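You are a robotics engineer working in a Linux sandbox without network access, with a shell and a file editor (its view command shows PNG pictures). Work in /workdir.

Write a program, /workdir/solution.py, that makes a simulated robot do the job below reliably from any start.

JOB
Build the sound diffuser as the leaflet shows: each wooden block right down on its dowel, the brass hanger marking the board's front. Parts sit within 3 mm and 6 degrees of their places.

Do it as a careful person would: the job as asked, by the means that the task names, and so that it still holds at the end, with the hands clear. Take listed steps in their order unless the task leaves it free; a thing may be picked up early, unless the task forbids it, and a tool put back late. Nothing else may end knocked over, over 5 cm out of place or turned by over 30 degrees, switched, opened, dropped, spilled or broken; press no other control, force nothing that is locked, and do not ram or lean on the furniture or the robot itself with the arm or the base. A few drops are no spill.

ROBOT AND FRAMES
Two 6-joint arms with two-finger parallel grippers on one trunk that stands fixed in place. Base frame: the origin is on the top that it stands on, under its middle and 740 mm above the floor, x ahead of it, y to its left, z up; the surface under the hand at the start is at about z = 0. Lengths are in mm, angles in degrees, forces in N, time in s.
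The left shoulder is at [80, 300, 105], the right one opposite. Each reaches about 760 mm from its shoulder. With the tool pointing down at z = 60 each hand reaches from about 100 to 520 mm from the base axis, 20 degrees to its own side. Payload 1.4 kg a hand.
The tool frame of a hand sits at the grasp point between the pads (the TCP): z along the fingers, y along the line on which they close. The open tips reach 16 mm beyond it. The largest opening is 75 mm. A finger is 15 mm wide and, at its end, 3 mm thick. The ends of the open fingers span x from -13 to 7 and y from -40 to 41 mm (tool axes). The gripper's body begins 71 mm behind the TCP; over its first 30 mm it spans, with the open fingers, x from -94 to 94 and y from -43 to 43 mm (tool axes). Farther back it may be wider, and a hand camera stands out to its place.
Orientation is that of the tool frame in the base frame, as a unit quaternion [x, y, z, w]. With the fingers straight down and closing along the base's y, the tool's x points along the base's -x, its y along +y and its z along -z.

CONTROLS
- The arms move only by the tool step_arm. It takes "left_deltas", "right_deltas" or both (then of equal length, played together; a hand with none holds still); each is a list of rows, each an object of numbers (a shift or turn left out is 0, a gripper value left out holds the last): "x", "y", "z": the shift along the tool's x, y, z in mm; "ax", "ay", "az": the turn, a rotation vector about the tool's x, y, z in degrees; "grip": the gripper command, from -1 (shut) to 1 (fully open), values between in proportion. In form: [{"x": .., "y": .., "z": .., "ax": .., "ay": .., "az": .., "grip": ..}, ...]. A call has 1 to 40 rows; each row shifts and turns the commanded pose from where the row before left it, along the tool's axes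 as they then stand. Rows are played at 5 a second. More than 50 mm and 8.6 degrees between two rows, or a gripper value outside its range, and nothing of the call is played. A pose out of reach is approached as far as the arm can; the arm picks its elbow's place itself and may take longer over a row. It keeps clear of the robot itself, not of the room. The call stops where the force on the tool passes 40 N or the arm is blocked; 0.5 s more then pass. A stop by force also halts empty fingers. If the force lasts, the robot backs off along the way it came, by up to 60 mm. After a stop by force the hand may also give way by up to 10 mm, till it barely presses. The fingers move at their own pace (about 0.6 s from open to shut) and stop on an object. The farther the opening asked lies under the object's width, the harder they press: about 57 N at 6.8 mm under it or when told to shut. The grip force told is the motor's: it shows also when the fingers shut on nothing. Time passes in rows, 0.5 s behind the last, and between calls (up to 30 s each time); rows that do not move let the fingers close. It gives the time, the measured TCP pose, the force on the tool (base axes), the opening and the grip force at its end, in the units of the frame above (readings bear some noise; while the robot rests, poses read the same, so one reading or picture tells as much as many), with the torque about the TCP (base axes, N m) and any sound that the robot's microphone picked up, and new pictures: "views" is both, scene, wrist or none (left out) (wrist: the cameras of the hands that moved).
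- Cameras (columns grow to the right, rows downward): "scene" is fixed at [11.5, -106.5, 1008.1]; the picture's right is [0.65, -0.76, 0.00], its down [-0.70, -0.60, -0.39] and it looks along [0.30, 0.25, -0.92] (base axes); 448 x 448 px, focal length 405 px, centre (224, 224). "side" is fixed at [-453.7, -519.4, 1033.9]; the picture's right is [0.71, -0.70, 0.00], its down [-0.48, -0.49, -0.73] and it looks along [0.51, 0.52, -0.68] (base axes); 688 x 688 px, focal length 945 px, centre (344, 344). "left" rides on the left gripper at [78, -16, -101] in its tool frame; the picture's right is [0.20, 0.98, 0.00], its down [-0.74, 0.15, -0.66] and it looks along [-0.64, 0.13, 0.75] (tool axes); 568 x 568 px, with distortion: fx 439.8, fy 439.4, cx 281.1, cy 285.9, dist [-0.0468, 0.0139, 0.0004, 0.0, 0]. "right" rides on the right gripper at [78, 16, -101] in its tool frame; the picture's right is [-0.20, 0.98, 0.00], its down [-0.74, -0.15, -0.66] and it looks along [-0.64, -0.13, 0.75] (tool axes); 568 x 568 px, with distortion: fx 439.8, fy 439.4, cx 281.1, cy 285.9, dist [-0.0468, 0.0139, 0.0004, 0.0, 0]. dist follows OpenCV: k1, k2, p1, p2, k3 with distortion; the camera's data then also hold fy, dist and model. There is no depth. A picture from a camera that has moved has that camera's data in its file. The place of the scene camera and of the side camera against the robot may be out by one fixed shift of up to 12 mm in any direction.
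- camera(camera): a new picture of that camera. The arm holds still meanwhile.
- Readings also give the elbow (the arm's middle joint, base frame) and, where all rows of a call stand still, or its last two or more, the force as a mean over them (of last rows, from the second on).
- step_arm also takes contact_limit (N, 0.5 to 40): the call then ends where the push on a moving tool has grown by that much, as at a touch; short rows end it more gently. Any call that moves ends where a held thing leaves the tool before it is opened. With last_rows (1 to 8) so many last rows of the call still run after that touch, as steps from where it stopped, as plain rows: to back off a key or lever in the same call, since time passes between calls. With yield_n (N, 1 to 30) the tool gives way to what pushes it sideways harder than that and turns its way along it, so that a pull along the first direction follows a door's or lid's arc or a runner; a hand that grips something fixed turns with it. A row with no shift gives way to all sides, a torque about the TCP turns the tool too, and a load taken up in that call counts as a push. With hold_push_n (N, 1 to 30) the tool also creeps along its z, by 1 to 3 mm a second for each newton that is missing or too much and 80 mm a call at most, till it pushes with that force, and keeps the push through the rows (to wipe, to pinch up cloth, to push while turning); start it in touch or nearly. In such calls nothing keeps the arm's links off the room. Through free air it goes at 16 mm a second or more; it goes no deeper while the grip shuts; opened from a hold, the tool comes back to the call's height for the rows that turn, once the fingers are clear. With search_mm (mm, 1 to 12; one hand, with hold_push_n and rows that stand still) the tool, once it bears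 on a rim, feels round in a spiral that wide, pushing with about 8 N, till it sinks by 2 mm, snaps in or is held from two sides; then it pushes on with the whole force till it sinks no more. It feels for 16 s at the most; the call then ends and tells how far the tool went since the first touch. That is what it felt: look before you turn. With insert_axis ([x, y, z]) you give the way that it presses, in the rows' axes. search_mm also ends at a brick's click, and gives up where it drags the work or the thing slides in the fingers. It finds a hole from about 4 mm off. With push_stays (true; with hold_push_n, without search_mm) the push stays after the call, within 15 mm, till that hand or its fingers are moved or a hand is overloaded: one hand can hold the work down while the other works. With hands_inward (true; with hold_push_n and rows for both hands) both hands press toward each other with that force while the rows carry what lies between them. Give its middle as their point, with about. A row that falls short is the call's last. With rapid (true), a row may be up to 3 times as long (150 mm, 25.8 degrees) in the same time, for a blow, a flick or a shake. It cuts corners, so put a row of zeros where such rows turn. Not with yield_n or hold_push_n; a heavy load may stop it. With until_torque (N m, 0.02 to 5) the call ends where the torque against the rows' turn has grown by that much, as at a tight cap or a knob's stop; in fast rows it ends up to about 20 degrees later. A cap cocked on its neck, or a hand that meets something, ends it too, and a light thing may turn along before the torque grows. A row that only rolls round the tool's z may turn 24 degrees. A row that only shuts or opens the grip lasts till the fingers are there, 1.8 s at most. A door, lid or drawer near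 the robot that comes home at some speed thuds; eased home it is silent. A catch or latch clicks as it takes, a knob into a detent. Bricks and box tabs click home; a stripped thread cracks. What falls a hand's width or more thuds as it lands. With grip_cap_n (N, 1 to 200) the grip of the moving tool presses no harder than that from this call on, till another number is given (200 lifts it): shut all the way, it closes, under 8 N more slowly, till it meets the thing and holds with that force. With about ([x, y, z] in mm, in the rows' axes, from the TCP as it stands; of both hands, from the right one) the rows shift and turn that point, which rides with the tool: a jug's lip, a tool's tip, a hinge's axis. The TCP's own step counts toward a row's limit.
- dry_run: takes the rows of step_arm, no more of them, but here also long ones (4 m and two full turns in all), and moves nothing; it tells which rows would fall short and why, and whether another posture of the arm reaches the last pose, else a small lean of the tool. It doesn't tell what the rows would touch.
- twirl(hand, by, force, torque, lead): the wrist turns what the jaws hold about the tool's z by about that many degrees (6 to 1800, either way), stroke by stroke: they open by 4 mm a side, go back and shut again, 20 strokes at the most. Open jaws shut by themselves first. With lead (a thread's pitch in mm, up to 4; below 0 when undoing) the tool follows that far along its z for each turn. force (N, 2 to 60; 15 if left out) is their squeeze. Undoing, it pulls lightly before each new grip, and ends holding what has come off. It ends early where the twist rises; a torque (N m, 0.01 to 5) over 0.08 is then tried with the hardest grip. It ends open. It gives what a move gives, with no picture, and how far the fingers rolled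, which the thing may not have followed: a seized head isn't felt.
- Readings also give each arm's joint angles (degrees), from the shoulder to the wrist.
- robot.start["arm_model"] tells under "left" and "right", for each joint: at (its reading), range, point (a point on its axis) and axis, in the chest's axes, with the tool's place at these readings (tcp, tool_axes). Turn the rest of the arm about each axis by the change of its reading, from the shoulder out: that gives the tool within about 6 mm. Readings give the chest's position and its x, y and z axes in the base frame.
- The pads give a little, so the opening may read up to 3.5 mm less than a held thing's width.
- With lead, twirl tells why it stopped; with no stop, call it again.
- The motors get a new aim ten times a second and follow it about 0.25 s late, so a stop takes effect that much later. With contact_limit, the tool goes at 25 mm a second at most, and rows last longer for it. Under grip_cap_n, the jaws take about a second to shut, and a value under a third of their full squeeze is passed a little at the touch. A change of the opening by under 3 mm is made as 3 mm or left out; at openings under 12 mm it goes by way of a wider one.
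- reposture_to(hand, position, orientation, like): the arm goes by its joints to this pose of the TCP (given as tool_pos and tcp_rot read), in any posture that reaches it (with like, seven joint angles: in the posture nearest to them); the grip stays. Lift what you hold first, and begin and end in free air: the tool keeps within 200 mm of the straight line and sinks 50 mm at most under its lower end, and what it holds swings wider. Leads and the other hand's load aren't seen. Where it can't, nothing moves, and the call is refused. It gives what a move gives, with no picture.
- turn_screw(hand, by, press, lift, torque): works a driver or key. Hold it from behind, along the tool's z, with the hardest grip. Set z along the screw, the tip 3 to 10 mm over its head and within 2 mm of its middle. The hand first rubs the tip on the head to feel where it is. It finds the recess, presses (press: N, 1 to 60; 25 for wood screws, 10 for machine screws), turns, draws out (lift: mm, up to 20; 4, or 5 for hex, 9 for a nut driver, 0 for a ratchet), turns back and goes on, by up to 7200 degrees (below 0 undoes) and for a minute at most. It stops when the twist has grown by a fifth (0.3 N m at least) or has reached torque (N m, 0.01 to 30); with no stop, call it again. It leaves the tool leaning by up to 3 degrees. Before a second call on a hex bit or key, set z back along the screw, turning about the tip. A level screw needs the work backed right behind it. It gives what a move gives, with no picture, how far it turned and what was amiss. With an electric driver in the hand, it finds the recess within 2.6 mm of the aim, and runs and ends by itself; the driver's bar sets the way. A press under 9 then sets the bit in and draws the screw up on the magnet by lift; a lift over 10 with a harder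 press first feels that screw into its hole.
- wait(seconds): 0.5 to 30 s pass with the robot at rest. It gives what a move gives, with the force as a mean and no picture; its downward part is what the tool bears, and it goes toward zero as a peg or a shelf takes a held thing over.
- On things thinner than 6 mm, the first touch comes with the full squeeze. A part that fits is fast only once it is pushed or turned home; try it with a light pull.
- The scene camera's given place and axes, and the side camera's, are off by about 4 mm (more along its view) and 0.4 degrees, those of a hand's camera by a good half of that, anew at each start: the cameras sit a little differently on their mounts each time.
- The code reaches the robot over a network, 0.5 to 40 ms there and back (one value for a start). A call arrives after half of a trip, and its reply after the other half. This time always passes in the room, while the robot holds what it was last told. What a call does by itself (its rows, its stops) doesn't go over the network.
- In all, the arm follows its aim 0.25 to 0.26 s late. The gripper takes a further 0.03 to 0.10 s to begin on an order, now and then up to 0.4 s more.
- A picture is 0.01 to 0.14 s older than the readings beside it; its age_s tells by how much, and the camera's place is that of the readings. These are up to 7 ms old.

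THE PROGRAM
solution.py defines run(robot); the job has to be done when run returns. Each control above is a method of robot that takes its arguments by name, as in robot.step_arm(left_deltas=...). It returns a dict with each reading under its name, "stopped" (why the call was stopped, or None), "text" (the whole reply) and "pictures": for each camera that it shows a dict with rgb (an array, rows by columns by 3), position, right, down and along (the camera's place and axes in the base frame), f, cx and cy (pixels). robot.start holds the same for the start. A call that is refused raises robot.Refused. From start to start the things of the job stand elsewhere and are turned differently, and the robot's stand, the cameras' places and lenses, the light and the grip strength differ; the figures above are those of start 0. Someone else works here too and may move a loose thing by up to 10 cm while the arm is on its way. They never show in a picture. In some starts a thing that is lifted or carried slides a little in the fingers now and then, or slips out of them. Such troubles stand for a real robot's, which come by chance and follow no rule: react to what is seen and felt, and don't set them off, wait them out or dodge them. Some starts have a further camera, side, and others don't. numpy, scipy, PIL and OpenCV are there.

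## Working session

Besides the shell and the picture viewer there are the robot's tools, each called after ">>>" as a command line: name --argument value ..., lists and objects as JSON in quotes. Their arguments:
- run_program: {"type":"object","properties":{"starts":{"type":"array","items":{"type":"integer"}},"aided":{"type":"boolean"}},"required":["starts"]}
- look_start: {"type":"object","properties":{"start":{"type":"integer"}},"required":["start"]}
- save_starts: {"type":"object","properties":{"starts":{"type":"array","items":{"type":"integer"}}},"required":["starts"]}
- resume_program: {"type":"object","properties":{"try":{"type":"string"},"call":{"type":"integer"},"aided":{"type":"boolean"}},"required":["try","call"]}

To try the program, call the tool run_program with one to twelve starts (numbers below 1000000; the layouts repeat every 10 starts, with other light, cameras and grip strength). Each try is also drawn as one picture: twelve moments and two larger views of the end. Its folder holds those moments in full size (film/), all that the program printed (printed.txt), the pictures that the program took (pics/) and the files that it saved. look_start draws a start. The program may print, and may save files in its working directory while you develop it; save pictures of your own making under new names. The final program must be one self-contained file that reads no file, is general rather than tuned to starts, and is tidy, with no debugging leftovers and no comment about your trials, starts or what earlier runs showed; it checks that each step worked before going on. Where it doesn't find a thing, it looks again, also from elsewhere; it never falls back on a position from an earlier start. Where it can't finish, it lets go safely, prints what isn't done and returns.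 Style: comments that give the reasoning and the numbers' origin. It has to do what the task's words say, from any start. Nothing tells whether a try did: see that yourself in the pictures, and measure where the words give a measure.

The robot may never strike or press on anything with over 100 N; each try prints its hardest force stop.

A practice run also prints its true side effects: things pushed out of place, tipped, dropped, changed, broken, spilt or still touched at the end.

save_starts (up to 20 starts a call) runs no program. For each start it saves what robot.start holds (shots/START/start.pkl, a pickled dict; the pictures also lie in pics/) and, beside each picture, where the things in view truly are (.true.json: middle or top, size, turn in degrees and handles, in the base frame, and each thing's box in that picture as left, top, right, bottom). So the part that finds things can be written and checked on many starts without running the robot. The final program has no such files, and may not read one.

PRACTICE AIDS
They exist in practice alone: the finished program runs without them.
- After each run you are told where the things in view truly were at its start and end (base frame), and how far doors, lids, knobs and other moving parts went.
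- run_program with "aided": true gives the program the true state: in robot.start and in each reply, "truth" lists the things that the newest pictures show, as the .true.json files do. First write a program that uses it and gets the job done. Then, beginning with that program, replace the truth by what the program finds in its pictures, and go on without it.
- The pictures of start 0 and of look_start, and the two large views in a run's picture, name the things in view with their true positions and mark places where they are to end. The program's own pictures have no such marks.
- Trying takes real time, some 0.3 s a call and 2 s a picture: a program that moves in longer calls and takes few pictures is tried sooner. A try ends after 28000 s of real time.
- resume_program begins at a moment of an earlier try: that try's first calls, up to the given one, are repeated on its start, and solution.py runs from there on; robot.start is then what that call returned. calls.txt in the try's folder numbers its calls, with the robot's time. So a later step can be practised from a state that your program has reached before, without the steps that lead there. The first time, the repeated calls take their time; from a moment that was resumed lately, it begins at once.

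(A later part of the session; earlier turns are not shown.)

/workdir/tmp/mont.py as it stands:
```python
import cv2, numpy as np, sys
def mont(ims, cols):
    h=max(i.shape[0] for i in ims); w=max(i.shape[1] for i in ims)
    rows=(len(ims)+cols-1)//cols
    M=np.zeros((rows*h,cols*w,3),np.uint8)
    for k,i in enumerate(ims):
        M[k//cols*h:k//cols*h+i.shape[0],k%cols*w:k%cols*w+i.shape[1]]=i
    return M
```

```bash
cd /workdir; cat src/e_chain.py src/f_arm.py
```

```text
# --------------------------------------------------------------------------------------
# An arm's geometry
# --------------------------------------------------------------------------------------
def angle_about(axis, start, end):
    """The turn about a unit axis that takes start's direction to end's."""
    across = start[[1, 2, 0]] * end[[2, 0, 1]] - start[[2, 0, 1]] * end[[1, 2, 0]]
    return np.arctan2(axis @ across, start @ end - (axis @ start) * (axis @ end))


class Chain:
    """Six joints: a swivel, three parallel hinges, and two whose axes meet at the wrist.

    Angles are radians from the posture that the robot's model describes.
    """

    def __init__(self, start, side):
        model = {key: np.array(value, float) for key, value in start["arm_model"][side].items()}
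        real = length(model["axis"]) > 0.5      # the model lists a seventh joint without an axis
        chest = pose(squared_up(np.transpose(start["chest axes"])), start["chest position"])
        self.limits = np.radians(model["range"] - model["at"][:, None])[real].T
        self.points = apply(chest, model["point"][real])
        self.axes = unit(model["axis"][real] @ chest[:3, :3].T)
        self.tool = chest @ pose(squared_up(model["tool_axes"].T), model["tcp"])
        self.wrist = self.points[4] + self.axes[4] * (self.axes[4] @ (self.points[5] - self.points[4]))
        # A nearly straight elbow follows its command badly, so keep it bent by 25 degrees.
        upper, fore = np.diff(self.points[1:4], axis=0)
        self.limits[0, 2] = np.radians(25) - angle_about(self.axes[2], upper, fore)

    def hinge(self, index, angle):
        rotation = turn(self.axes[index] * angle)
        return pose(rotation, self.points[index] - rotation @ self.points[index])

    def links(self, angles):
        """How each link has moved from the model's posture."""
        return list(itertools.accumulate(map(self.hinge, range(6), angles), np.matmul))

    def tool_at(self, angles):
        return self.links(angles)[-1] @ self.tool

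    def angles_for(self, tool):
        """The joint angles, elbow up and limits aside, that put the tool at this pose."""
        (base, shoulder, elbow, knuckle), (up, normal, _, _, tilt_axis, roll_axis) = \
            self.points[:4], self.axes
        motion = tool @ inverse(self.tool)
        swivel = angle_about(up, self.wrist - base, apply(motion, self.wrist) - base)
        motion = self.hinge(0, -swivel) @ motion
        pointing = motion[:3, :3] @ roll_axis
        pitch = angle_about(normal, roll_axis, pointing)
        hand = turn(normal * pitch)
        tilt = angle_about(tilt_axis, roll_axis, pointing @ hand)
        roll = angle_about(roll_axis, tilt_axis,
                           motion[:3, :3] @ tilt_axis @ hand @ turn(tilt_axis * tilt))
        span = apply(motion, self.wrist) + hand @ (knuckle - self.wrist) - shoulder
        upper, fore = elbow - shoulder, knuckle - elbow
        cosine = (span @ span - upper @ upper - fore @ fore) / (2 * length(upper) * length(fore))
        bend = np.arccos(np.clip(cosine, -1, 1)) - angle_about(normal, upper, fore)
        lift = angle_about(normal, upper + turn(normal * bend) @ fore, span)
        return np.array([swivel, lift, bend, pitch - lift - bend, tilt, roll])


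# --------------------------------------------------------------------------------------
# An arm: where its tool truly is, and how to move it
# --------------------------------------------------------------------------------------
DOWN = np.diag([-1.0, 1.0, -1.0])       # fingers down, the hand's camera on the near side
OPEN = 75.0
SAG = 13.0                  # the command lies about this far above the tool
LIMIT_MARGIN = np.radians(2)


def leaning(yaw, lean):
    """A tool's rotation with the fingertips swung forward, away from the hand's camera."""
    return about_z(yaw) @ about_y(-lean) @ DOWN


class Arm:
    """The readings come from the motors, so they miss the true pose by degrees.

    A Kalman filter learns 18 errors from the pictures: the joints' zeros, the hand's seat
    on the wrist and the arm's seat in the world.  They explain a look to about SCATTER;
    what they leave of the last look is kept as a residual for the moves that follow it.
    """
    SCATTER = spread(0.7, 0.15)
    PRIOR = linalg.block_diag(np.radians(2) * np.eye(6), spread(2, 0.5),
                              spread((8, 8, 4), (0.7, 0.7, 1)))

    def __init__(self, robot, side):
        self.robot, self.side = robot, side
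        self.sign = 1 if side == "left" else -1
        self.chain = Chain(robot.start, side)
        self.errors, self.covariance = np.zeros(18), self.PRIOR @ self.PRIOR.T
        self.residual = np.zeros(6)
        self.load = self.grasp = None       # the block that it holds, and its pose in the tool
        self.note(robot.start)
        self.told_mount = inverse(self.reading) @ View(robot.start["pictures"][side]).pose
        self.mount, self.mount_support = self.told_mount, 0
        self.calibrated = self.parked = False

    def note(self, reply):
        turned = Rotation.from_quat(reply[self.side + "_tcp_rot"]).as_matrix()
        self.reading = pose(turned, reply[self.side + "_tool_pos"])
        self.opening = reply[self.side + "_gripper_width"]
        self.force = np.array(reply[self.side + "_contact_force"], float)

    # ----- calibration -----
    def tool_at(self, angles, errors=None):
        """The true pose of the tool when the joints read these angles."""
        errors = self.errors if errors is None else errors
        stand, hand = nudged(np.eye(4), errors[12:]), nudged(np.eye(4), errors[6:12])
        return nudged(stand @ self.chain.tool_at(angles + errors[:6]) @ hand, self.residual)

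    def angles_for(self, tool):
        stand, hand = nudged(np.eye(4), self.errors[12:]), nudged(np.eye(4), self.errors[6:12])
        ideal = inverse(stand) @ nudged(tool, -self.residual) @ inverse(hand)
        return self.chain.angles_for(ideal) - self.errors[:6]

    @property
    def angles(self):
        return self.chain.angles_for(self.reading)

    @property
    def pose(self):
        return self.tool_at(self.angles)

    def expectation(self):
        """Where the filter puts the camera, how that varies with the errors, and its doubt."""
        residual, self.residual = self.residual, np.zeros(6)
        angles = self.angles
        camera = self.tool_at(angles) @ self.mount
        slope = np.transpose([twist_between(self.tool_at(angles, self.errors + step) @ self.mount,
                                            camera) / 1e-4 for step in 1e-4 * np.eye(18)])
        self.residual = residual
        return camera, slope, slope @ self.covariance @ slope.T + self.SCATTER @ self.SCATTER.T

    def learn(self, camera, covariance):
        """Takes in the camera's pose from a fit whose prior was the expectation."""
        expected, slope, before = self.expectation()
        gain = self.covariance @ slope.T @ np.linalg.inv(before)
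        self.errors = self.errors + gain @ twist_between(camera, expected)
        self.covariance = self.covariance - gain @ (before - covariance) @ gain.T
        self.trust(camera)

    def trust(self, camera):
        self.residual = np.zeros(6)
        self.residual = twist_between(camera @ inverse(self.mount), self.pose)

    def picture(self):
        view = View(self.robot.camera(camera=self.side)["pictures"][self.side])
        if self.mount_support < 0.7 and self.opening > OPEN - 1:
            self.find_fingers(view)
        view.pose = self.pose @ self.mount
        view.mask_hand(self.mount, SIDE if self.load else self.opening)
        return view

    def find_fingers(self, view):
        """The camera sits some 2 mm off its told place; the open fingers show by how much."""
        fingers = Fingers(OPEN)
        view.pose = self.told_mount
        _, shift = view.best_shift(view.samples([fingers]), 16)
        view.pose = view.pose @ pose(position=np.r_[-shift / view.focal * length(view.eye), 0])
        samples = fit(view, spread(2, 0.3), [fingers], (4, 3, 2, 2),
                      priors=[self.told_mount, fingers.pose])
        if samples.support(0)[1] > max(0.4, self.mount_support):
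            self.mount, self.mount_support = view.pose, samples.support(0)[1]

    # ----- reach -----
    def slack(self, tool):
        """For each joint, how far it stays from its limits with the tool at this pose."""
        angles = self.angles_for(raised(tool, SAG))
        return np.minimum(angles - self.chain.limits[0], self.chain.limits[1] - angles) - LIMIT_MARGIN

    def leaned_into_reach(self, tool):
        """The wrist can't fold far enough to point straight down when high or far out."""
        for _ in range(6):
            lack = -self.slack(tool)[3]
            if lack <= 0:
                break
            hinge = self.chain.hinge(0, self.angles_for(tool)[0])[:3, :3] @ self.chain.axes[3]
            tool = nudged(tool, np.r_[0, 0, 0, -hinge * (0.6 * lack + 0.004)])
        return tool

    # ----- moving -----
    def play(self, rows, **options):
        reply = self.robot.step_arm(**{self.side + "_deltas": rows}, **options)
        self.note(reply)
        if self.load and self.opening < SIDE - 6:
            self.load = None
            raise Trouble("the block slipped out of the fingers")
        return reply["stopped"]

    def rows(self, path, speed):
        """Rows through a path of joint angles, at up to speed mm or 8 degrees a row.

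        The command is offset from the reading by sag and friction.  Steps taken from the
        reading carry that offset along, whatever it is.
        """
        poses = [self.chain.tool_at(angles) for angles in [self.angles, *path]]
        twists = np.array([twist_between(*pair) for pair in zip(poses[1:], poses)])
        times = np.maximum(length(twists[:, :3]) / speed, np.degrees(length(twists[:, 3:])) / 8)
        times = np.cumsum(np.r_[0, times + 1e-6])
        # Starting and ending slowly keeps the soft arm from swinging.
        count = int(np.ceil(times[-1] * 1.35))
        pace = np.minimum(np.minimum(np.arange(count), np.arange(count)[::-1]) + 1, 3)
        marks = np.interp(np.cumsum(pace) / pace.sum() * times[-1], times, range(len(poses)))
        rows, here = [], poses[0]
        for mark in marks:
            leg = min(int(mark), len(twists) - 1)
            there = nudged(poses[leg], twists[leg] * (mark - leg))
            step = twist_between(inverse(here) @ there, np.eye(4))
            values = np.r_[step[:3], np.degrees(step[3:])]
            rows.append(dict(zip(("x", "y", "z", "ax", "ay", "az"), values.tolist())))
            here = there
        return rows

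    def follow(self, path, speed=40, opening=None, **options):
        """Returns why the arm stopped on the way, or None."""
        rows = self.rows(path, speed)
        if opening:
            rows[len(rows) // 2]["grip"] = 2 * opening / OPEN - 1
        for first in range(0, len(rows), 40):
            stopped = self.play(rows[first:first + 40], **options)
            if stopped:
                return stopped
        return None

    def line(self, *goals, speed=20, **options):
        """Goes straight to each goal in turn."""
        path = []
        for start, goal in zip((self.pose, *goals), goals):
            count = 1 + int(length(twist_between(goal, start)[:3]) / 40)
            path += [self.angles_for(blend(start, goal, (k + 1) / count)) for k in range(count)]
        return self.follow(path, speed, **options)

    def settle(self, goal, slop, tries=2, point=np.eye(4)):
        """Steps toward the goal till a point of the tool is within slop of its place.

        Friction leaves each step about 1 mm off sideways and 2 mm in height.
        """
        for attempt in range(tries + 1):
            miss = twist_between(goal @ point, self.pose @ point)
            if length(miss[:2]) < slop and abs(miss[2]) < slop + 1.2 and length(miss[3:]) < 0.025:
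                return True
            if attempt < tries:
                self.line(goal)
        return length(miss[:3]) < slop + 2.5

    def grip(self, opening, **options):
        self.play([{"grip": 2 * opening / OPEN - 1}], **options)

    def skin(self, opening=None):
        """Points on the hand and on what it holds, in the tool's frame."""
        points = Fingers(opening or self.opening).skin()
        return np.vstack([points, apply(self.grasp, self.load.skin())]) if self.load else points
```

```bash
cd /workdir; cat src/g_bench.py; cat tmp/dev.py tmp/lib.py
```

```text
# --------------------------------------------------------------------------------------
# What is known to be on the table, and keeping that up to date
# --------------------------------------------------------------------------------------
LOOSE = spread((2, 2, 0.2), (0.2, 0.2, 3))          # doubt of a block seen before
SEATED = spread((0.3, 0.3, 0.3), (0.3, 0.3, 1.5))   # of one on its dowel, against the board
BOARD_DOUBT = spread((0.4, 0.4, 0.1), (0.05, 0.05, 0.2))
IN_HAND = ((3, 0.6, 4), (0.6, 6, 0.6))              # the pads fix y, and turns about x and z


def distinct_best(frames, scores, count):
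    """The best-scoring poses that lie 2.5 mm or more from each other."""
    for _ in range(count):
        best = frames[scores.argmax()]
        yield best
        scores = np.where(length(frames[:, :3, 3] - best[:3, 3]) > 2.5, scores, -np.inf)


class Bench:
    def __init__(self, robot):
        self.robot = robot
        self.arms = [Arm(robot, side) for side in ("left", "right")]
        self.board = self.leaflet = None
        self.blocks = []
        # The trunk stands on the origin and each arm on a foot round its swivel.
        self.fixtures = [Body(np.eye(4), [((-50, -50, 0), (50, 50, 60)), ((-35, -35, 0), (35, 35, 400))])]
        self.fixtures += [Body(pose(position=arm.chain.points[0] * (1, 1, 0)),
                               [((-45, -45, 0), (45, 45, 140))]) for arm in self.arms]

    def standing(self):
        held = [arm.load for arm in self.arms]
        return [block for block in self.blocks if block not in held]

    def seated(self):
        return [block for block in self.standing() if block.cell]

    def clearance(self, points, but=()):
        """The least distance from the points to the table and to anything on it."""
        low, high, least = points.min(0), points.max(0), points[:, 2].min()
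        for body in [self.board, self.leaflet, *self.fixtures, *self.standing()]:
            if body and body not in but and body.distance((low + high) / 2) < length(high - low) / 2 + least:
                least = min(least, body.distance(points).min())
        return least

    def hand_clearance(self, tool, opening, but=()):
        points = apply(tool, Fingers(opening).skin())
        dowels = apply(self.board.pose, [cell_middle(cell, DOWEL_TOP - DOWEL_RADIUS) for cell in self.board.plan])
        tips = points[points[:, 2] < DOWEL_TOP + 15]
        to_dowels = length(tips[:, None] - dowels).min(initial=np.inf) - DOWEL_RADIUS
        return min(self.clearance(points, but), to_dowels)

    def free_spots(self):
        """Places where a block could be set down, the best for both arms first."""
        spots = lattice(((150, -240), (460, 260)), 20, 0)
        room = np.min([body.distance(spots + (0, 0, 12)) for body in
                       [self.board, self.leaflet, *self.fixtures, *self.standing()]], axis=0)
        reach = np.max([length((spots - arm.chain.points[0])[:, :2]) for arm in self.arms], axis=0)
        merit, chosen = np.minimum(room, 75) - 0.4 * np.maximum(reach, 360), []
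        for index in np.argsort(-merit):
            if room[index] > 45 and all(length(spots[index] - spot) > 35 for spot in chosen):
                chosen.append(spots[index])
        return chosen

    # ----- the fixed camera -----
    def survey(self):
        view = View(self.robot.camera(camera="scene")["pictures"]["scene"])
        shares = view.colour_shares()
        if self.board is None:
            self.board = Board(find_board(view, shares))
            self.leaflet, self.board.plan = read_leaflet(view, shares)
        self.blocks = [block for block in self.blocks if block.cell]
        for colour in ("red", "blue", "white", "black"):
            count = list(self.board.plan.values()).count(colour) - sum(block.colour == colour for block in self.blocks)
            self.blocks += find_blocks(view, shares, colour, count,
                                       [self.board, self.leaflet, *self.fixtures, *self.blocks])

    # ----- the hands' cameras -----
    def measure_load(self, arm, view):
        """Finds how the held block sits in the fingers, and masks it out of the view."""
        block, tool = arm.load, arm.pose
        screens, prior = [self.board, *self.seated()], tool @ arm.grasp
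        block.pose, block.doubt = prior, spread(*IN_HAND, tool[:3, :3])
        # It may have slid or swung between the pads, farther than a fit would follow it.
        swings = [pose(about_y(angle)) for angle in range(-24, 25, 2)]
        frames = np.array([tool @ swing @ arm.grasp for swing in swings])
        slides = grid(np.arange(-9, 9.1, 0.75), (0,), np.arange(-9, 21.1, 0.75)) @ tool[:3, :3].T
        frames = np.repeat(frames, len(slides), axis=0)
        frames[:, :3, 3] += np.tile(slides, (len(swings), 1))
        scores, fits = view.edge_scores(block, frames, screens), []
        for start in (prior, *distinct_best(frames, scores, 3)):
            block.pose = start
            samples = fit(view, FIXED, [block], (5, 3, 2, 2), screens, [view.pose, prior])
            moved = length(twist_between(block.pose, prior)[:3])
            fits.append((samples.support(0)[1] - 0.005 * moved, block.pose, samples))
        share, block.pose, arm.load_samples = max(fits, key=lambda entry: entry[0])
        arm.fits = fits
        if share < 0.45:
            raise Trouble(f"the {block.colour} block is not seen in the fingers")
        arm.grasp = inverse(tool) @ block.pose
        hull = np.ones_like(view.clear)
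        view.cover(hull, block.corners(), 0)
        return cv2.erode(hull, np.ones((7, 7), np.uint8))

    def look(self, arm, anchor=None):
        """Takes a picture and fixes the hand against the anchor, a block or the board."""
        view = arm.picture()
        if arm.load:
            view.clear *= self.measure_load(arm, view)
        expected, _, covariance = arm.expectation()
        camera_doubt = np.linalg.cholesky(covariance)
        bodies = [self.board] + [block for block in self.standing()
                                 if block.cell or length(block.pose[:3, 3] - view.eye) < 330]
        self.board.doubt = BOARD_DOUBT
        for block in bodies[1:]:
            block.doubt = SEATED if block.cell else LOOSE
        before = [body.pose for body in bodies]
        priors = [expected] + [self.board.seat(body.cell) @ body.quarter if body.base else body.pose for body in bodies]
        chosen = [k for k, body in enumerate(bodies) if anchor in (body, body.base, None)]
        fits = []
        for start, reaches in self.guesses(view, bodies, camera_doubt):
            view.pose = start
            samples = fit(view, camera_doubt, bodies, reaches, [self.leaflet], priors)
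            own = samples.agree[np.isin(samples.owners, chosen)]
            share = own.sum() / max(20, len(own))
            merit = share + samples.agree.sum() / max(20, len(samples.agree))
            fits.append((merit, share, samples, view.pose, [body.pose for body in bodies]))
            for body, frame in zip(bodies, before):
                body.pose = frame
            if share > (0.62 if arm.calibrated else 0.75):
                break
        _, share, samples, view.pose, after = max(fits, key=lambda entry: entry[0])
        self.last = view, samples, share
        self.fits = fits; self.bodies = bodies
        if share < (0.45 if arm.calibrated else 0.6):
            if anchor:
                raise Trouble("it is not where it was")
            return view
        for index, body in enumerate(bodies):
            count, support = samples.support(index)
            if body.base or body is self.board or (count > 15 and support > 0.45):
                body.pose = after[index]
        arm.learn(view.pose, samples.covariance[:6, :6])
        if arm.load:
            arm.load.pose = arm.pose @ arm.grasp
        return view

    @staticmethod
    def guesses(view, bodies, doubt):
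        """Camera poses to start a fit from: as expected, then as a wide search finds them."""
        coarse = view.reduced(3)
        start, middle = view.pose, view.eye + view.pose[:3, 2] * 230
        yield start, (8, 6, 4, 3, 2, 2)
        pixel = coarse.project(middle)
        slope = np.transpose([coarse.project(middle, nudged(start, 0.01 * step)) - pixel
                              for step in doubt.T]) / 0.01
        gain = doubt @ np.linalg.pinv(slope)
        reach = int(np.clip(3.5 * np.linalg.norm(slope, 2), 10, 50))

        def aimed(frame, at):
            """The likeliest change of the camera's pose that shows the middle at a pixel."""
            for _ in range(2):
                frame = nudged(frame, gain @ (at - coarse.project(middle, frame)))
            return frame

        def tried(frame, at, reach):
            coarse.pose = aimed(frame, at)
            score, shift = coarse.best_shift(coarse.samples(bodies), reach)
            return score, aimed(coarse.pose, at + shift), at + shift

        def best(found, count):
            return sorted(found, key=lambda entry: -entry[0])[:count]

        draws = np.random.default_rng(0).normal(size=(40, 6)) @ doubt.T
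        found = best([tried(nudged(start, draw), pixel, reach) for draw in draws], 4)
        for _, frame, at in found:
            _, frame, _ = best([tried(nudged(frame, 0.6 * draw), at, 4) for draw in [0 * draws[0], *draws[:20]]], 1)[0]
            yield frame, (12, 8, 6, 4, 3, 2, 2)

# ======== development hooks ========
import pickle, time, traceback, os
np.set_printoptions(precision=1, suppress=True, linewidth=200)
LOG = []
def deg(t): return t * [1, 1, 1, 57.3, 57.3, 57.3]
def draw(view, S, z=1):
    im = cv2.resize((255*(view.rgb[..., ::-1].clip(0, 255)/255)**.7).astype(np.uint8), None, fx=z, fy=z, interpolation=cv2.INTER_CUBIC)
    for c in cv2.findContours(cv2.resize(view.clear, None, fx=z, fy=z, interpolation=0), cv2.RETR_LIST, cv2.CHAIN_APPROX_SIMPLE)[0]: cv2.polylines(im, [c], True, (255, 128, 0), 1)
    for s in S:
        for u, g in zip(s.pixels, s.agree):
            cv2.circle(im, tuple((((u+.5)*z-.5)*16).round().astype(int)), int(14*z), (0, 255, 0) if g > .4 else (0, 0, 255) if g < .1 else (0, 255, 255), -1, cv2.LINE_AA, 4)
    return im
class Spy:
    def __init__(s, robot): s.r = robot; s.start = robot.start; s.Refused = robot.Refused; s.n = 0; s.truth = robot.start.get('truth'); LOG.append(('start', {}, robot.start))
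    def __getattr__(s, name):
        def call(**kw):
            s.n += 1; r = getattr(s.r, name)(**kw); LOG.append((name, kw, {k: v for k, v in r.items() if k != 'pictures'}))
            if r.get('truth'): s.truth = r['truth']
            if name == 'step_arm':
                for side in ('left', 'right'):
                    if side + '_deltas' in kw:
                        extra = {k: v for k, v in r.items() if not k.startswith(('left_', 'right_', 'chest')) and k not in ('stopped', 'text', 'time', 'truth', 'pictures') and 'joints allow' not in k}
                        print('  #%d t%.1f %s n%d' % (s.n, r['time'], side[0], len(kw[side + '_deltas'])), np.array(r[side + '_tool_pos']), 'F', np.array(r[side + '_contact_force']), 'w', r[side + '_gripper_width'], r[side + '_finger_force'], {k: v for k, v in kw.items() if 'deltas' not in k} or '', (r['stopped'] or '')[:70], extra or '')
            return r
        return call
_look = Bench.look
def look(self, arm, anchor, *a, **k):
    p = arm.pose; self.last = None; arm.load_samples = None; t = time.process_time()
    try: return _look(self, arm, anchor, *a, **k)
    finally:
        if self.last:
            view, S, share = self.last
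            print('  #%d look %s %.2f' % (self.robot.n, getattr(anchor, 'colour', 'board'), share), 'jump', deg(twist_between(arm.pose, p)), 'cpu %.1f' % (time.process_time() - t),
                  *(('load %d %.2f' % arm.load_samples.support(0), deg(twist_between(arm.grasp, pose(DOWN)))) if arm.load_samples else ()))
            cv2.imwrite('look%03d.jpg' % self.robot.n, draw(view, [S] + ([arm.load_samples] if arm.load_samples else [])))
Bench.look = look
def report(self, *words): print('   ', *[deg(w) if isinstance(w, np.ndarray) and w.shape == (6,) else w for w in words])
Job.report = report
_run = run
def run(robot):
    try: _run(Spy(robot))
    except Exception: traceback.print_exc(file=__import__('sys').stdout)
    finally: pickle.dump(LOG, open('log.pkl', 'wb')); print(' ' * 3000 + 'end')
import glob,pickle,json,time,sys
sys.path.insert(0,'/workdir/tmp')
exec(compile('\n'.join(open(f).read() for f in sorted(glob.glob('/workdir/src/[a-z]_*.py'))),'src','exec'))
from mont import mont
np.set_printoptions(precision=2,suppress=True,linewidth=200)
def draw(view,S,z=2):
    im=cv2.resize((255*(view.rgb[...,::-1].clip(0,255)/255)**.7).astype(np.uint8),None,fx=z,fy=z,interpolation=cv2.INTER_CUBIC)
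    for c in cv2.findContours(cv2.resize(view.clear,None,fx=z,fy=z,interpolation=0),cv2.RETR_LIST,cv2.CHAIN_APPROX_SIMPLE)[0]: cv2.polylines(im,[c],True,(255,128,0),1)
    for s in (S if isinstance(S,list) else [S]):
      for u,g in zip(s.pixels,s.agree):
        cv2.circle(im,tuple((((u+.5)*z-.5)*16).round().astype(int)),int(11*z),(0,255,0) if g>.4 else (0,0,255) if g<.1 else (0,255,255),-1,cv2.LINE_AA,4)
    return im
def truth_bodies(th):
    b=[t for t in th if 'board' in t['name']][0];R=about_z(b['yaw']+90)
    out=[Board(pose(R,np.array(b['centre'])*[1,1,0]+R@[11,0,0]))]
    out[0].plan=TRUEPLAN
    for t in th:
        if 'block' in t['name']:
            c=t['name'].split()[0];out.append(Block(c,pose(about_z(t['yaw']),[*t['centre'][:2],t['centre'][2] if t['foot_top_z'][0]>1 else HEIGHT[c]/2])))
    return out
TRUEPLAN={(r,c):dict(K='black',R='red',B='blue',W='white')[ch] for r,row in enumerate(['KRBW','WB.K','RKWB','.WBR']) for c,ch in enumerate(row) if ch!='.'}
def load_pic(f):
    j=json.load(open(f[:-3]+'json'));j['rgb']=cv2.imread(f)[...,::-1].copy();return j
_starts={}
def snaps(pat='*'):
    return [S for f in sorted(glob.glob(f'/workdir/tmp/snaps/{pat}.pkl')) for S in pickle.load(open(f,'rb'))]
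def restore(S):
    if S['run'] not in _starts:
        _starts.clear();_starts[S['run']]=pickle.load(open(S['run']+'/log.pkl','rb'))[0][2]
    class R:
        start=_starts[S['run']]
        def camera(s,camera): return {'pictures':{camera:load_pic(S['file'])}}
    b=Bench(R());arm=b.arms[S['side']=='right']
    for k,v in S['arm'].items(): setattr(arm,k,v)
    b.board=Board(S['board']);b.board.plan=S['plan'];b.leaflet=Leaflet(S['leaflet'])
    for c,p,cell,q in S['blocks']:
        k=Block(c,p);b.blocks.append(k)
        if cell: k.cell,k.base,k.quarter=cell,b.board,q
    if S['load'] is not None: arm.load=b.blocks[S['load']]
    return b,arm,b.board if S['anchor']=='board' else None if S['anchor'] is None else b.blocks[S['anchor']]
def deg(t): return t*[1,1,1,57.3,57.3,57.3]
def tag(S): return S['run'].split('/')[-1]+'#%d'%S['n']
```

```bash
cd /workdir; cat src/h_job.py; ls; ls tries 2>/dev/null
```

```text
# --------------------------------------------------------------------------------------
# Moving blocks
# --------------------------------------------------------------------------------------
APPROACH_OPENING, RELEASE_OPENING = SIDE + 15, SIDE + 11
PAD_MIDDLE = np.array([-3.0, 0.0, 8.0])     # in the tool's frame
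TIP = grid((-5, 6.5), (0,), (15.5,))
LEANS, DEPTHS = (0, 8, 16, 24, 32), (16, 26, 36)
HOVER = 20.0
TOUCH = 18.0
DOWEL = DOWEL_TOP - FLOOR
NUDGES = np.array([(0, 0, 0), (0, 0, 0), (1, 0, 0), (-1, 0, 0), (0, 1, 0), (0, -1, 0)])

Stop = namedtuple("Stop", "frame lift opening block cell ease", defaults=(None, None, 0))
Move = namedtuple("Move", "merit arm grasp source target")


def grasp_on(height, lean, depth):
    """The tool's pose in a block's frame, with the tips depth under the block's top."""
    rotation = leaning(0, lean)
    z = height / 2 - depth - (TIP @ rotation.T)[:, 2].min()
    return pose(rotation, (-(rotation @ PAD_MIDDLE)[0], 0, z))


def quarters(frame):
    return [frame @ pose(about_z(90 * k)) for k in range(4)]


def upright(frame):
    return pose(about_z(yaw_of(frame)), frame[:3, 3])


class Job:
    def __init__(self, robot):
        self.bench = Bench(robot)
        self.arms = self.bench.arms

    # ----- getting about -----
    def travel(self, arm, goal, opening=None):
        """Up over everything, across by the joints, and down to the goal."""
        bench, skin = self.bench, arm.skin()
        floor = max([HEIGHT["black"]] + [block.corners()[:, 2].max() for block in bench.seated()]) + 14

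        def climb(tool):
            poses = [tool]
            while apply(poses[-1], skin)[:, 2].min() < floor - 1:
                lack = floor - apply(poses[-1], skin)[:, 2].min()
                poses.append(arm.leaned_into_reach(raised(poses[-1], min(20, lack))))
            return [arm.angles_for(tool) for tool in poses]

        for _ in range(4):
            up, down = climb(arm.pose), climb(goal)[::-1]
            across = np.linspace(up[-1], down[0], 2 + int(abs(up[-1] - down[0]).max() / 0.08))
            if min(bench.clearance(apply(arm.tool_at(angles), skin)) for angles in across) > 9:
                break
            floor += 15
        else:
            raise Trouble("no free way")
        stopped = arm.follow([*up[1:], *across[1:], *down[1:]], opening=opening)
        arm.parked = False
        if stopped:
            raise Trouble(f"stopped on the way: {stopped}")

    def park(self, arm):
        if not arm.parked:
            self.travel(arm, pose(leaning(25 * arm.sign, 5), (280, 400 * arm.sign, 155)))
            arm.parked = True

    def calibrate(self, arm):
        board = self.bench.board
        for yaw, lean, height in ((-45, 10, 150), (0, 10, 135), (-90, 5, 135)):
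            rotation = leaning(yaw * arm.sign, lean)
            back = about_z(yaw * arm.sign) @ (40 + 2.2 * lean, 0, 0)
            goal = arm.leaned_into_reach(pose(rotation, board.pose[:3, 3] - back + (0, 0, height)))
            self.travel(arm, goal)
            self.bench.look(arm, board)
            arm.calibrated = True

    # ----- planning -----
    def ease(self, arm, tool, lift, opening, but):
        """How comfortably the hand works at this pose and up to lift above it; None if not."""
        slack = np.degrees(arm.slack(raised(tool, lift)).min())
        slack = min(slack, np.degrees(arm.slack(tool).min())) if slack > 0 else slack
        room = self.bench.hand_clearance(tool, opening, but) if slack > 0 else 0
        return min(slack, 8) / 3 + min(room, 12) if room > 3 else None

    def best_stop(self, arm, grasp, stops):
        """The stop, turned by the quarter that suits this grasp best; None if none does."""
        options = []
        for stop in stops:
            for frame in quarters(stop.frame):
                ease = self.ease(arm, frame @ grasp, stop.lift, stop.opening, [stop.block])
                if ease is not None:
                    options.append(stop._replace(frame=frame, ease=ease))
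        return max(options, key=lambda stop: stop.ease, default=None)

    def best_move(self, arms, sources, targets):
        """The easiest way to take a block from one of the sources to one of the targets."""
        moves, height = [], sources[0].block.height
        depths = [depth for depth in DEPTHS if depth < height - 8]
        for arm, lean, depth in itertools.product(arms, LEANS, depths):
            grasp = grasp_on(height, lean, depth)
            source = self.best_stop(arm, grasp, [stop._replace(lift=depth + HOVER) for stop in sources])
            target = source and self.best_stop(arm, grasp, targets)
            if target:
                merit = source.ease + target.ease + 0.15 * depth - 0.01 * (lean - 6) ** 2
                moves.append(Move(merit, arm, grasp, source._replace(lift=depth + HOVER), target))
        return max(moves, key=lambda move: move.merit, default=None)

    def seats(self, colour):
        board, taken = self.bench.board, [block.cell for block in self.bench.seated()]
        return [Stop(board.seat(cell), self.levels(cell)[0] + 8, RELEASE_OPENING, None, cell)
                for cell in board.plan if board.plan[cell] == colour and cell not in taken]

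    def plan(self, colour):
        """The next move toward seating a block of this colour."""
        bench, seats = self.bench, self.seats(colour)
        blocks = [block for block in bench.blocks if block.colour == colour and not block.cell]
        if not blocks:
            raise Trouble(f"no {colour} block is found")
        sources = [Stop(block.pose, 0, APPROACH_OPENING, block) for block in blocks]
        move = self.best_move(self.arms, sources, seats)
        if move:
            return move
        # No hand reaches both a block and its place: hand it over by way of the table.
        spots = bench.free_spots()[:12]
        for spot in spots:
            frame = pose(position=spot + (0, 0, HEIGHT[colour] / 2))
            if self.best_move(self.arms, [Stop(frame, 0, APPROACH_OPENING, blocks[0])], seats):
                move = self.best_move(self.arms, sources, [Stop(frame, HOVER, RELEASE_OPENING)])
                if move:
                    return move
        # The blocks are hemmed in: move the nearest neighbour out of the way.
        def gap(other):
            return min(length(other.pose[:2, 3] - block.pose[:2, 3]) for block in blocks)
        others = [other for other in bench.blocks if not other.cell and other not in blocks and gap(other) < 130]
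        for other in sorted(others, key=gap):
            for spot in spots:
                frame = pose(position=spot + (0, 0, other.height / 2))
                move = self.best_move(self.arms, [Stop(other.pose, 0, APPROACH_OPENING, other)], [Stop(frame, HOVER, RELEASE_OPENING)])
                if move:
                    return move
        raise Trouble(f"no {colour} block can be taken to its place")

    # ----- handling -----
    def pick(self, arm, grasp, source):
        bench, block = self.bench, source.block
        block.pose = source.frame
        self.travel(arm, raised(block.pose @ grasp, source.lift), APPROACH_OPENING)
        for _ in range(3):
            bench.look(arm, block)
            goal = upright(block.pose) @ grasp
            miss = twist_between(goal, arm.pose)
            if length(miss[:2]) < 9 and length(miss[3:]) < np.radians(5):
                break
            arm.line(raised(goal, source.lift))
        arm.settle(raised(goal, source.lift - HOVER + 6), 2.5)
        if arm.line(goal, contact_limit=TOUCH) or not arm.settle(goal, 1.5, 4):
            raise Trouble("the fingers met something on the way down")
        arm.grip(0)
        if abs(arm.opening - SIDE + 1) > 3:
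            raise Trouble("the fingers did not close on the block")
        arm.load, arm.grasp = block, inverse(arm.pose) @ block.pose
        arm.grasp[1, 3] = 0

    def release(self, arm):
        arm.grip(RELEASE_OPENING)
        block, arm.load = arm.load, None
        block.pose = arm.pose @ arm.grasp
        tips = apply(arm.pose, TIP)[:, 2].min()
        arm.line(raised(arm.pose, block.corners()[:, 2].max() + 12 - tips))
        return block

    def set_down(self, arm, frame):
        self.travel(arm, raised(frame, HOVER) @ inverse(arm.grasp))
        self.bench.look(arm, None)
        arm.settle(raised(frame, 5) @ inverse(arm.grasp), 3)
        arm.line(raised(frame, -4) @ inverse(arm.grasp), speed=10)
        self.bench.look(arm, self.release(arm))

    def neighbours(self, cell):
        return [block for block in self.bench.seated()
                if abs(np.subtract(block.cell, cell)).max() == 1]

    def levels(self, cell):
        """The heights over the floor at which a block going into this cell meets something."""
        return sorted({block.height for block in self.neighbours(cell)} | {DOWEL}, reverse=True)

    def berth(self, seat, block, cell, level):
        """The sideways shift that gives the neighbours' tops at this level the widest berth.

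        It may bring the block against a taller neighbour, whose side then guides it.
        """
        shifts = grid(*[np.linspace(-3, 3, 13)] * 2, (0,)) @ seat[:3, :3].T
        outline = apply(seat, square_ring(SIDE / 2, -block.height / 2 + level - 3))
        merit = -0.25 * length(shifts)
        for other in self.neighbours(cell):
            gap = other.distance(shifts[:, None] + outline).min(1)
            if other.height > level:
                merit += 3 * np.minimum(gap - 0.2, 0)
            elif other.height == level:
                merit += np.minimum(gap, 3.5)
        return shifts[merit.argmax()] * (level > DOWEL)

    def seat(self, arm, cell, frame):
        bench, block, board = self.bench, arm.load, self.bench.board
        quarter = inverse(board.seat(cell)) @ frame
        to_foot = pose(position=(0, 0, -block.height / 2))

        def tool_for(height, shift=0):
            return raised(shifted(board.seat(cell) @ quarter, shift), height) @ inverse(arm.grasp)

        def miss():
            return twist_between(arm.pose @ arm.grasp @ to_foot, board.seat(cell) @ quarter @ to_foot)

        levels = self.levels(cell)
        self.travel(arm, tool_for(levels[0] + 14, self.berth(frame, block, cell, levels[0])))
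        bench.look(arm, board)
        seen_at = miss()[2]
        for level in levels:
            for attempt, nudge in enumerate(NUDGES):
                shift = self.berth(board.seat(cell), block, cell, level) + nudge
                slop = 0.8 if level == DOWEL else 1.2
                arm.settle(tool_for(level + 5, shift), slop, 3, arm.grasp @ to_foot)
                if attempt or seen_at - level > 30:
                    bench.look(arm, board)
                    seen_at = miss()[2]
                    shift = self.berth(board.seat(cell), block, cell, level) + nudge
                    arm.settle(tool_for(level + 5, shift), slop, 3, arm.grasp @ to_foot)
                self.report("over", level, shift, miss())
                arm.line(tool_for(level - 8, shift), speed=8)
                self.report("in", level, miss())
                if miss()[2] < level - 3:
                    break
            else:
                raise Trouble("the block does not go in")
        for push in (4, 10, 16):
            arm.line(tool_for(-push), speed=8)
            self.report("press", push, miss(), arm.force)
            if miss()[2] < 0.8:
                break
        block.cell, block.base, block.quarter = cell, board, quarter
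        self.release(arm)
        block.pose = board.seat(cell) @ quarter
        bench.look(arm, board)
        self.report("seated", np.array([twist_between(inverse(board.seat(b.cell) @ b.quarter) @ b.pose, np.eye(4))[5] * 57.3 for b in bench.seated()] + [0] * (len(bench.seated()) == 6)))

    def report(self, *words):
        pass

    def carry_out(self, move):
        arm = move.arm
        for other in self.arms:
            if other is not arm:
                self.park(other)
        if not arm.calibrated:
            self.calibrate(arm)
        self.pick(arm, move.grasp, move.source)
        if move.target.cell:
            self.seat(arm, move.target.cell, move.target.frame)
        else:
            self.set_down(arm, move.target.frame)

    def recover(self):
        for arm in self.arms:
            if arm.load and arm.opening > SIDE - 5:
                arm.line(arm.leaned_into_reach(raised(arm.pose, 30)))
                spot = self.bench.free_spots()[0]
                frame = pose(about_z(yaw_of(arm.pose @ arm.grasp)), spot + (0, 0, arm.load.height / 2))
                self.set_down(arm, frame)
            arm.load = None
            arm.grip(APPROACH_OPENING)
            self.park(arm)
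        self.bench.survey()

    def build(self):
        bench = self.bench
        for arm in self.arms:
            self.park(arm)
        bench.survey()
        troubles = 0
        for colour in HEIGHT:
            while self.seats(colour) and troubles < 4:
                try:
                    move = self.plan(colour)
                    self.report(colour, move.arm.side, round(move.merit, 1), move.grasp[:3, 3], move.source.frame[:2, 3], move.target.cell)
                    self.carry_out(move)
                except Trouble as trouble:
                    print("TROUBLE", trouble)
                    troubles += 1
                    self.recover()
        for arm in self.arms:
            self.park(arm)


def run(robot):
    Job(robot).build()
mk.sh
pics
runs
shots
solution.py
src
start0
tmp
```

```bash
cd /workdir; ls runs; ls runs/008_start8 | head -30; ls tmp; cat tmp/t16.py; cat tmp/t14.py; cat tmp/t9.py; cat tmp/replay.py tmp/snap.py
```

```text
002_start0
003_start8
006_start8
007_start1
007_start2
007_start3
007_start4
008_start0
008_start10
008_start11
008_start12
008_start13
008_start14
008_start15
008_start5
008_start6
008_start7
008_start8
008_start9
calls.txt
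film
film.png
log.pkl
look005.jpg
look007.jpg
look009.jpg
look011.jpg
look016.jpg
look023.jpg
look031.jpg
look033.jpg
look038.jpg
look046.jpg
look053.jpg
look061.jpg
look063.jpg
look068.jpg
look079.jpg
look081.jpg
look088.jpg
look093.jpg
look095.jpg
look100.jpg
look107.jpg
look109.jpg
look114.jpg
look123.jpg
look128.jpg
look136.jpg
__pycache__
a.png
a_geom.py
base.py
base2.py
dev.py
fit0.py
fit_003_start8.pkl
fit_003b.pkl
gr.py
kin.py
lib.py
m1.py
m2.py
m3.py
m4.py
m5.py
mont.py
o0
o0.pkl
o1
o1.pkl
o2
rect.py
replay.py
scene_a.png
scene_poses.pkl
side_a.png
side_b.png
snap.py
snaps
t1.py
t10.py
t11.py
t12.py
t13.py
t14.py
t15.py
t16.py
t17.py
t18.py
t19.py
t2.py
t20.py
t21.py
t3.py
t4.py
t5.py
t6.py
t7.py
t8.py
t9.py
trk.py
from lib import *
from replay import Replay
d='/workdir/runs/008_start15'
fs=sorted(glob.glob(d+'/pics/*scene.png'));print(fs)
ims=[]
for f in fs[1:4]:
    j=json.load(open(f[:-3]+'json'));j['rgb']=cv2.imread(f)[...,::-1].copy()
    v=View(j);sh=v.colour_shares();bd=Board(find_board(v,sh));lf=read_leaflet(v,sh)[0]
    bl=find_blocks(v,sh,'white',6,[bd,lf])
    for b in bl: print(b.pose[:2,3],b.info)
    ims.append(draw(v,[fit(v,FIXED,bl,(2,))],1.4));print()
cv2.imwrite('a.png',np.hstack(ims))
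from lib import *
class R: pass
for i in range(int(sys.argv[1]),int(sys.argv[2])):
    r=R();r.start=st=pickle.load(open(f'/workdir/shots/{i}/start.pkl','rb'));J=Job(r);b=J.bench
    B=truth_bodies(json.load(open(f'/workdir/shots/{i}/pics/000_scene.true.json'))['things'])
    v=View(st['pictures']['scene']);b.leaflet=read_leaflet(v,v.colour_shares())[0];b.board=B[0];b.blocks=B[1:]
    rng=np.random.default_rng(i)
    for a in J.arms: a.errors[:6]=np.radians(rng.normal(0,1,6)*[.7,.7,.7,1.5,1.5,1.5])
    out=[];t=time.time()
    for c in HEIGHT:
        while J.seats(c):
            try: m=J.plan(c)
            except Trouble as e:
                k=[x for x in b.blocks if x.colour==c and not x.cell]
                out.append('!!'+c+str([x.pose[:2,3].round() for x in k]))
                for x,s in zip(k,J.seats(c)): x.cell=s.cell;x.pose=s.frame
                break
            x=m.source.block;x.pose=m.target.frame;x.cell=m.target.cell
            out.append('%s%s%d/%d(%.0f,%.0f)%s'%(c[0] if c!='black' else 'k',m.arm.side[0].upper(),round(np.degrees(np.arcsin(m.grasp[0,2]))),m.source.lift-20,m.source.ease,m.target.ease,'' if x.cell else '>%s'%x.pose[:2,3]))
    print(i,len(B)-1,'%.0fs'%(time.time()-t),' '.join(out))
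from lib import *
cam=sys.argv[1];cells=[]
for i in range(int(sys.argv[2]),int(sys.argv[3])):
    st=pickle.load(open(f'/workdir/shots/{i}/start.pkl','rb'));v=View(st['pictures'][cam]);t=time.time()
    B=truth_bodies(json.load(open(f'/workdir/shots/{i}/pics/000_scene.true.json'))['things'])
    b=find_board(v);t1=time.time();lf=read_leaflet(v);t2=time.time()
    if b is None: print(i,'no board');continue
    e=twist_between(b.pose,B[0].pose);known=[b]+([lf[0]] if lf else []);sh=v.colour_shares();msg=[]
    if lf: cells.append(v.cells)
    for c in ('red','blue','white','black'):
        n=sum(x.colour==c for x in B[1:]);F=find_blocks(v,sh,c,n+1,known);known+=F[:n]
        T=[x for x in B[1:] if x.colour==c];ds=[]
        for f in F:
            d=[length(f.pose[:2,3]-e[:2]-x.pose[:2,3]) for x in T];k=np.argmin(d);ds.append((min(d),(yaw_of(f.pose)-yaw_of(T[k].pose)+45)%90-45))
        good=[f for f,d in zip(F,ds) if d[0]<8];bad=[f for f,d in zip(F,ds) if d[0]>=8]
        m='%s %d/%d'%(c[:3],sum(d[0]<8 for d in ds[:n]),n)
        if good: m+=' e%.0f y%.0f s%.2f a%.2f u%.2f'%(max(d[0] for d in ds if d[0]<8),max(abs(d[1]) for d in ds if d[0]<8),min(f.info[0] for f in good),min(f.info[1][1] for f in good),min(f.info[2] for f in good))
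        if bad: m+=' X(%d,%d) s%.2f a%.2f u%.2f'%(*bad[0].pose[:2,3],bad[0].info[0],bad[0].info[1][1],bad[0].info[2])
        msg.append(m)
    print(i,e[:2].round(0),round(np.degrees(e[5]),1),'plan',lf and lf[1]==TRUEPLAN,'%.1f %.1f %.1f'%(t1-t,t2-t1,time.time()-t2),'|'.join(msg))
cells=np.array(cells)
for c in PRINT:
    a=cells[:,[TRUEPLAN.get(k)==c for k in CELLS]].reshape(-1,3);print(c,a.mean(0),a.std(0),a.min(0),a.max(0))
import pickle,json,glob,cv2,numpy as np
class Replay:
    class Refused(Exception): pass
    class End(BaseException): pass
    def __init__(s,d,upto=10**9):
        s.d=d;s.L=pickle.load(open(d+'/log.pkl','rb'));s.n=0;s.start=s.L[0][2];s.upto=upto;s.q=sorted(glob.glob(d+'/pics/*.png'),key=lambda f:int(f.split('/')[-1].split('_')[0]));s.q=[f for f in s.q if '/000_' not in f]
    def pics(s,name):
        out={}
        for f in [s.q.pop(0)] if name=='camera' else []:
            j=json.load(open(f[:-3]+'json'));j['rgb']=cv2.imread(f)[...,::-1].copy();out[f[:-4].split('_')[-1]]=j
        return out
    def __getattr__(s,name):
        def call(**kw):
            s.n+=1
            if s.n>s.upto or s.n>=len(s.L): raise s.End()
            n,k,r=s.L[s.n]
            if n!=name: print('diverged at',s.n,name,n);raise s.End()
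            return dict(r,pictures=s.pics(name))
        return call
import sys,pickle,os,io,contextlib,copy
from replay import Replay
for d in sys.argv[1:]:
    src=open(d+'/solution.py').read().split('# ======== development hooks')[0]
    G={};exec(compile(src,'s','exec'),G);out=[]
    r=Replay(d);look=G['Bench'].look
    def hook(self,arm,anchor,*a):
        S=dict(run=d,n=r.n+1,file=r.q[0],side=arm.side,arm={k:copy.deepcopy(getattr(arm,k)) for k in ('errors','covariance','residual','reading','opening','grasp','mount','mount_support','calibrated')},
          load=self.blocks.index(arm.load) if arm.load else None,anchor='board' if anchor is self.board else None if anchor is None else self.blocks.index(anchor),
          board=self.board.pose.copy(),plan=self.board.plan,leaflet=self.leaflet.pose.copy(),blocks=[(b.colour,b.pose.copy(),b.cell,getattr(b,'quarter',None)) for b in self.blocks])
        out.append(S);S['ok']=False
        v=look(self,arm,anchor,*a);S['ok']=True;S['after']=arm.pose;S['grasp_after']=arm.grasp;S['share']=self.last[2];return v
    G['Bench'].look=hook
    try:
        with contextlib.redirect_stdout(io.StringIO()): G['Job'](r).build()
    except (Replay.End,Exception) as e: print(d,repr(e)[:60])
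    pickle.dump(out,open('snaps/'+os.path.basename(d)+'.pkl','wb'));print(d,len(out),r.n,len(r.L))
```

View /workdir/start0/pics/000_side.png

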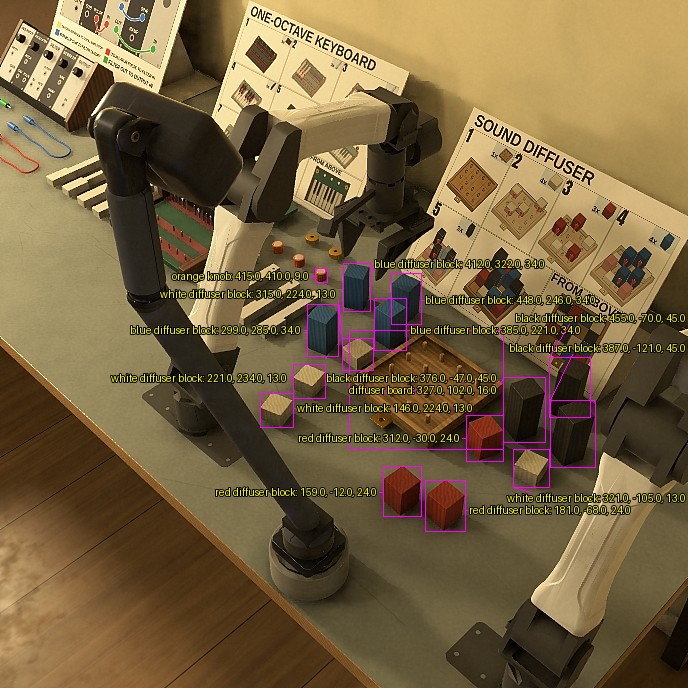

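```bash
cd /workdir; ls runs/008_start15/pics | head; python3 - <<'E'
import cv2,glob,numpy as np
fs=[sorted(glob.glob(f'/workdir/runs/008_start{i}/pics/*scene.png'))[1] for i in (15,10)]
ims=[cv2.resize(cv2.imread(f),None,fx=1.6,fy=1.6,interpolation=cv2.INTER_CUBIC) for f in fs]
cv2.imwrite('/workdir/tmp/a.png',np.hstack(ims))
E
cat runs/008_start12/calls.txt | tail -3; head -c 2500 runs/008_start12/printed.txt
```

```text
000_left.json
000_left.png
000_right.json
000_right.png
000_scene.json
000_scene.png
000_side.json
000_side.png
003_scene.json
003_scene.png
372 488.8 s step_arm
373 488.8 s camera
374 492.1 s step_arm
  #1 t2.0 l n6 [280.7 399.3 156. ] F [3.3 1.4 1.9] w 75.0 0.1   
  #2 t3.7 r n6 [ 278.  -399.8  151.5] F [ 3.8 -1.3  3.3] w 75.0 0.1   
    white left 24.6 [-4.1  0.  13.3] [163.   55.7] (1, 0)
  #4 t13.8 l n12 [344.6 137.8 149.7] F [-2.2  1.2 -1.1] w 75.0 0.1   
  #5 look board 0.88 jump [ 2.1 -7.4 -0.2 -0.3 -1.4  0.7] cpu 1.7
  #6 t17.8 l n8 [329.5  98.1 135.4] F [ 5.1 -4.   2.8] w 75.0 0.1   
  #7 look board 0.88 jump [-0.3  0.  -0.6  0.3  0.4 -0.4] cpu 0.4
  #8 t22.0 l n16 [390.1 149.2 137.1] F [-0.1 -0.5  0.7] w 75.0 0.1   
  #9 look board 0.90 jump [-0.2 -1.4  0.8  0.  -0.3  0.3] cpu 0.3
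  #10 t25.1 l n11 [159.6  69.8  69.8] F [0.4 1.  1.4] w 49.9 0.0   
  #11 look white 0.71 jump [ 0.5  0.1 -1.   0.2 -0.2 -0.1] cpu 0.3
  #12 t26.3 l n2 [162.7  67.4  47.9] F [ 0.2 -1.7  2.2] w 49.9 0.0   
  #13 t27.7 l n2 [162.8  68.6  28.7] F [ 0.5 -1.5  1.2] w 49.9 0.0 {'contact_limit': 18.0}  
  #14 t29.1 l n1 [163.   68.2  28.3] F [-1.2  1.3  1.4] w 34.1 58.5   
  #15 t32.7 l n15 [412.5 155.9  74.6] F [ 2.1 -1.   2.1] w 34.1 58.3   
  #16 look board 0.86 jump [ 0.3  0.1  0.5  0.1 -0.1  0. ] cpu 0.3 load 36 0.86 [-1.9  0.1 12.8  0.1  9.  -0. ]
  #17 t33.9 l n1 [412.4 155.5  61.7] F [ 5.2 -1.5  1.7] w 34.1 57.9   
  #18 t34.6 l n1 [411.7 156.8  59.1] F [-4.3  1.4 -2.3] w 34.1 58.1   
  #19 t35.3 l n1 [412.1 155.5  60.2] F [-3.9  1.5 -2.3] w 34.1 58.1   
    over 13.100000000000001 [0. 0. 0.] [-0.  -0.7 16.6  0.   0.2 -0.3]
  #20 t36.3 l n2 [412.2 156.3  50. ] F [-2.9 -0.1  0.5] w 34.1 57.5   
    in 13.100000000000001 [ 0.2  0.1  6.5 -0.1  0.   0.1]
  #21 t37.2 l n2 [411.8 155.8  44. ] F [ 2.1 -0.9  3.1] w 34.1 57.9   
    press 4 [ 0.  -0.5  0.5 -0.4 -0.4  0. ] [ 2.1 -0.9  3.1]
  #22 t38.6 l n1 [411.7 155.6  44.3] F [ 0.  -0.2  0.3] w 46.2 0.1   
  #23 t39.5 l n2 [411.  155.3  63.5] F [ 6.8 -1.9  0.2] w 46.2 0.1   
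  #24 look board 0.83 jump [ 1.1  1.1 -1.1  0.1 -0.   0.1] cpu 0.4
    seated [-0.3]
    white left 24.6 [-4.1  0.  13.3] [180.5 191.5] (2, 2)
  #25 t43.7 l n13 [182.7 201.1  68.6] F [0.1 0.6 1. ] w 50.2 0.1   
  #26 look white 0.74 jump [-1.1 -0.4  1.2 -0.   0.  -0.1] cpu 0.2
  #27 t45.0 l n2 [184.7 200.7  48.1] F [ 0.9 -1.7  1.3] w 50.2 0.1   
  #28 t46.4 l n2 [183.1 201.5  26.4] F [0.5 1.8 1.9] w 50.2 0.2 {'contact_limit': 18.0}  
  #29 t47.8 l n1 [183.3 201.9  26.1] F [-0.8 -0.3  0.7] w 34.1 57.4   
  #30 t51.2 l n14 [369.4  86.5  73.1] F [ 1.5 -1.6  0.9] w 34.1 57.9   
  #31 look board 0.84 jump [-0.1 -0.3 -0.  -0.   0.  -0.1] cpu 0.5 load 34 0.88 
```

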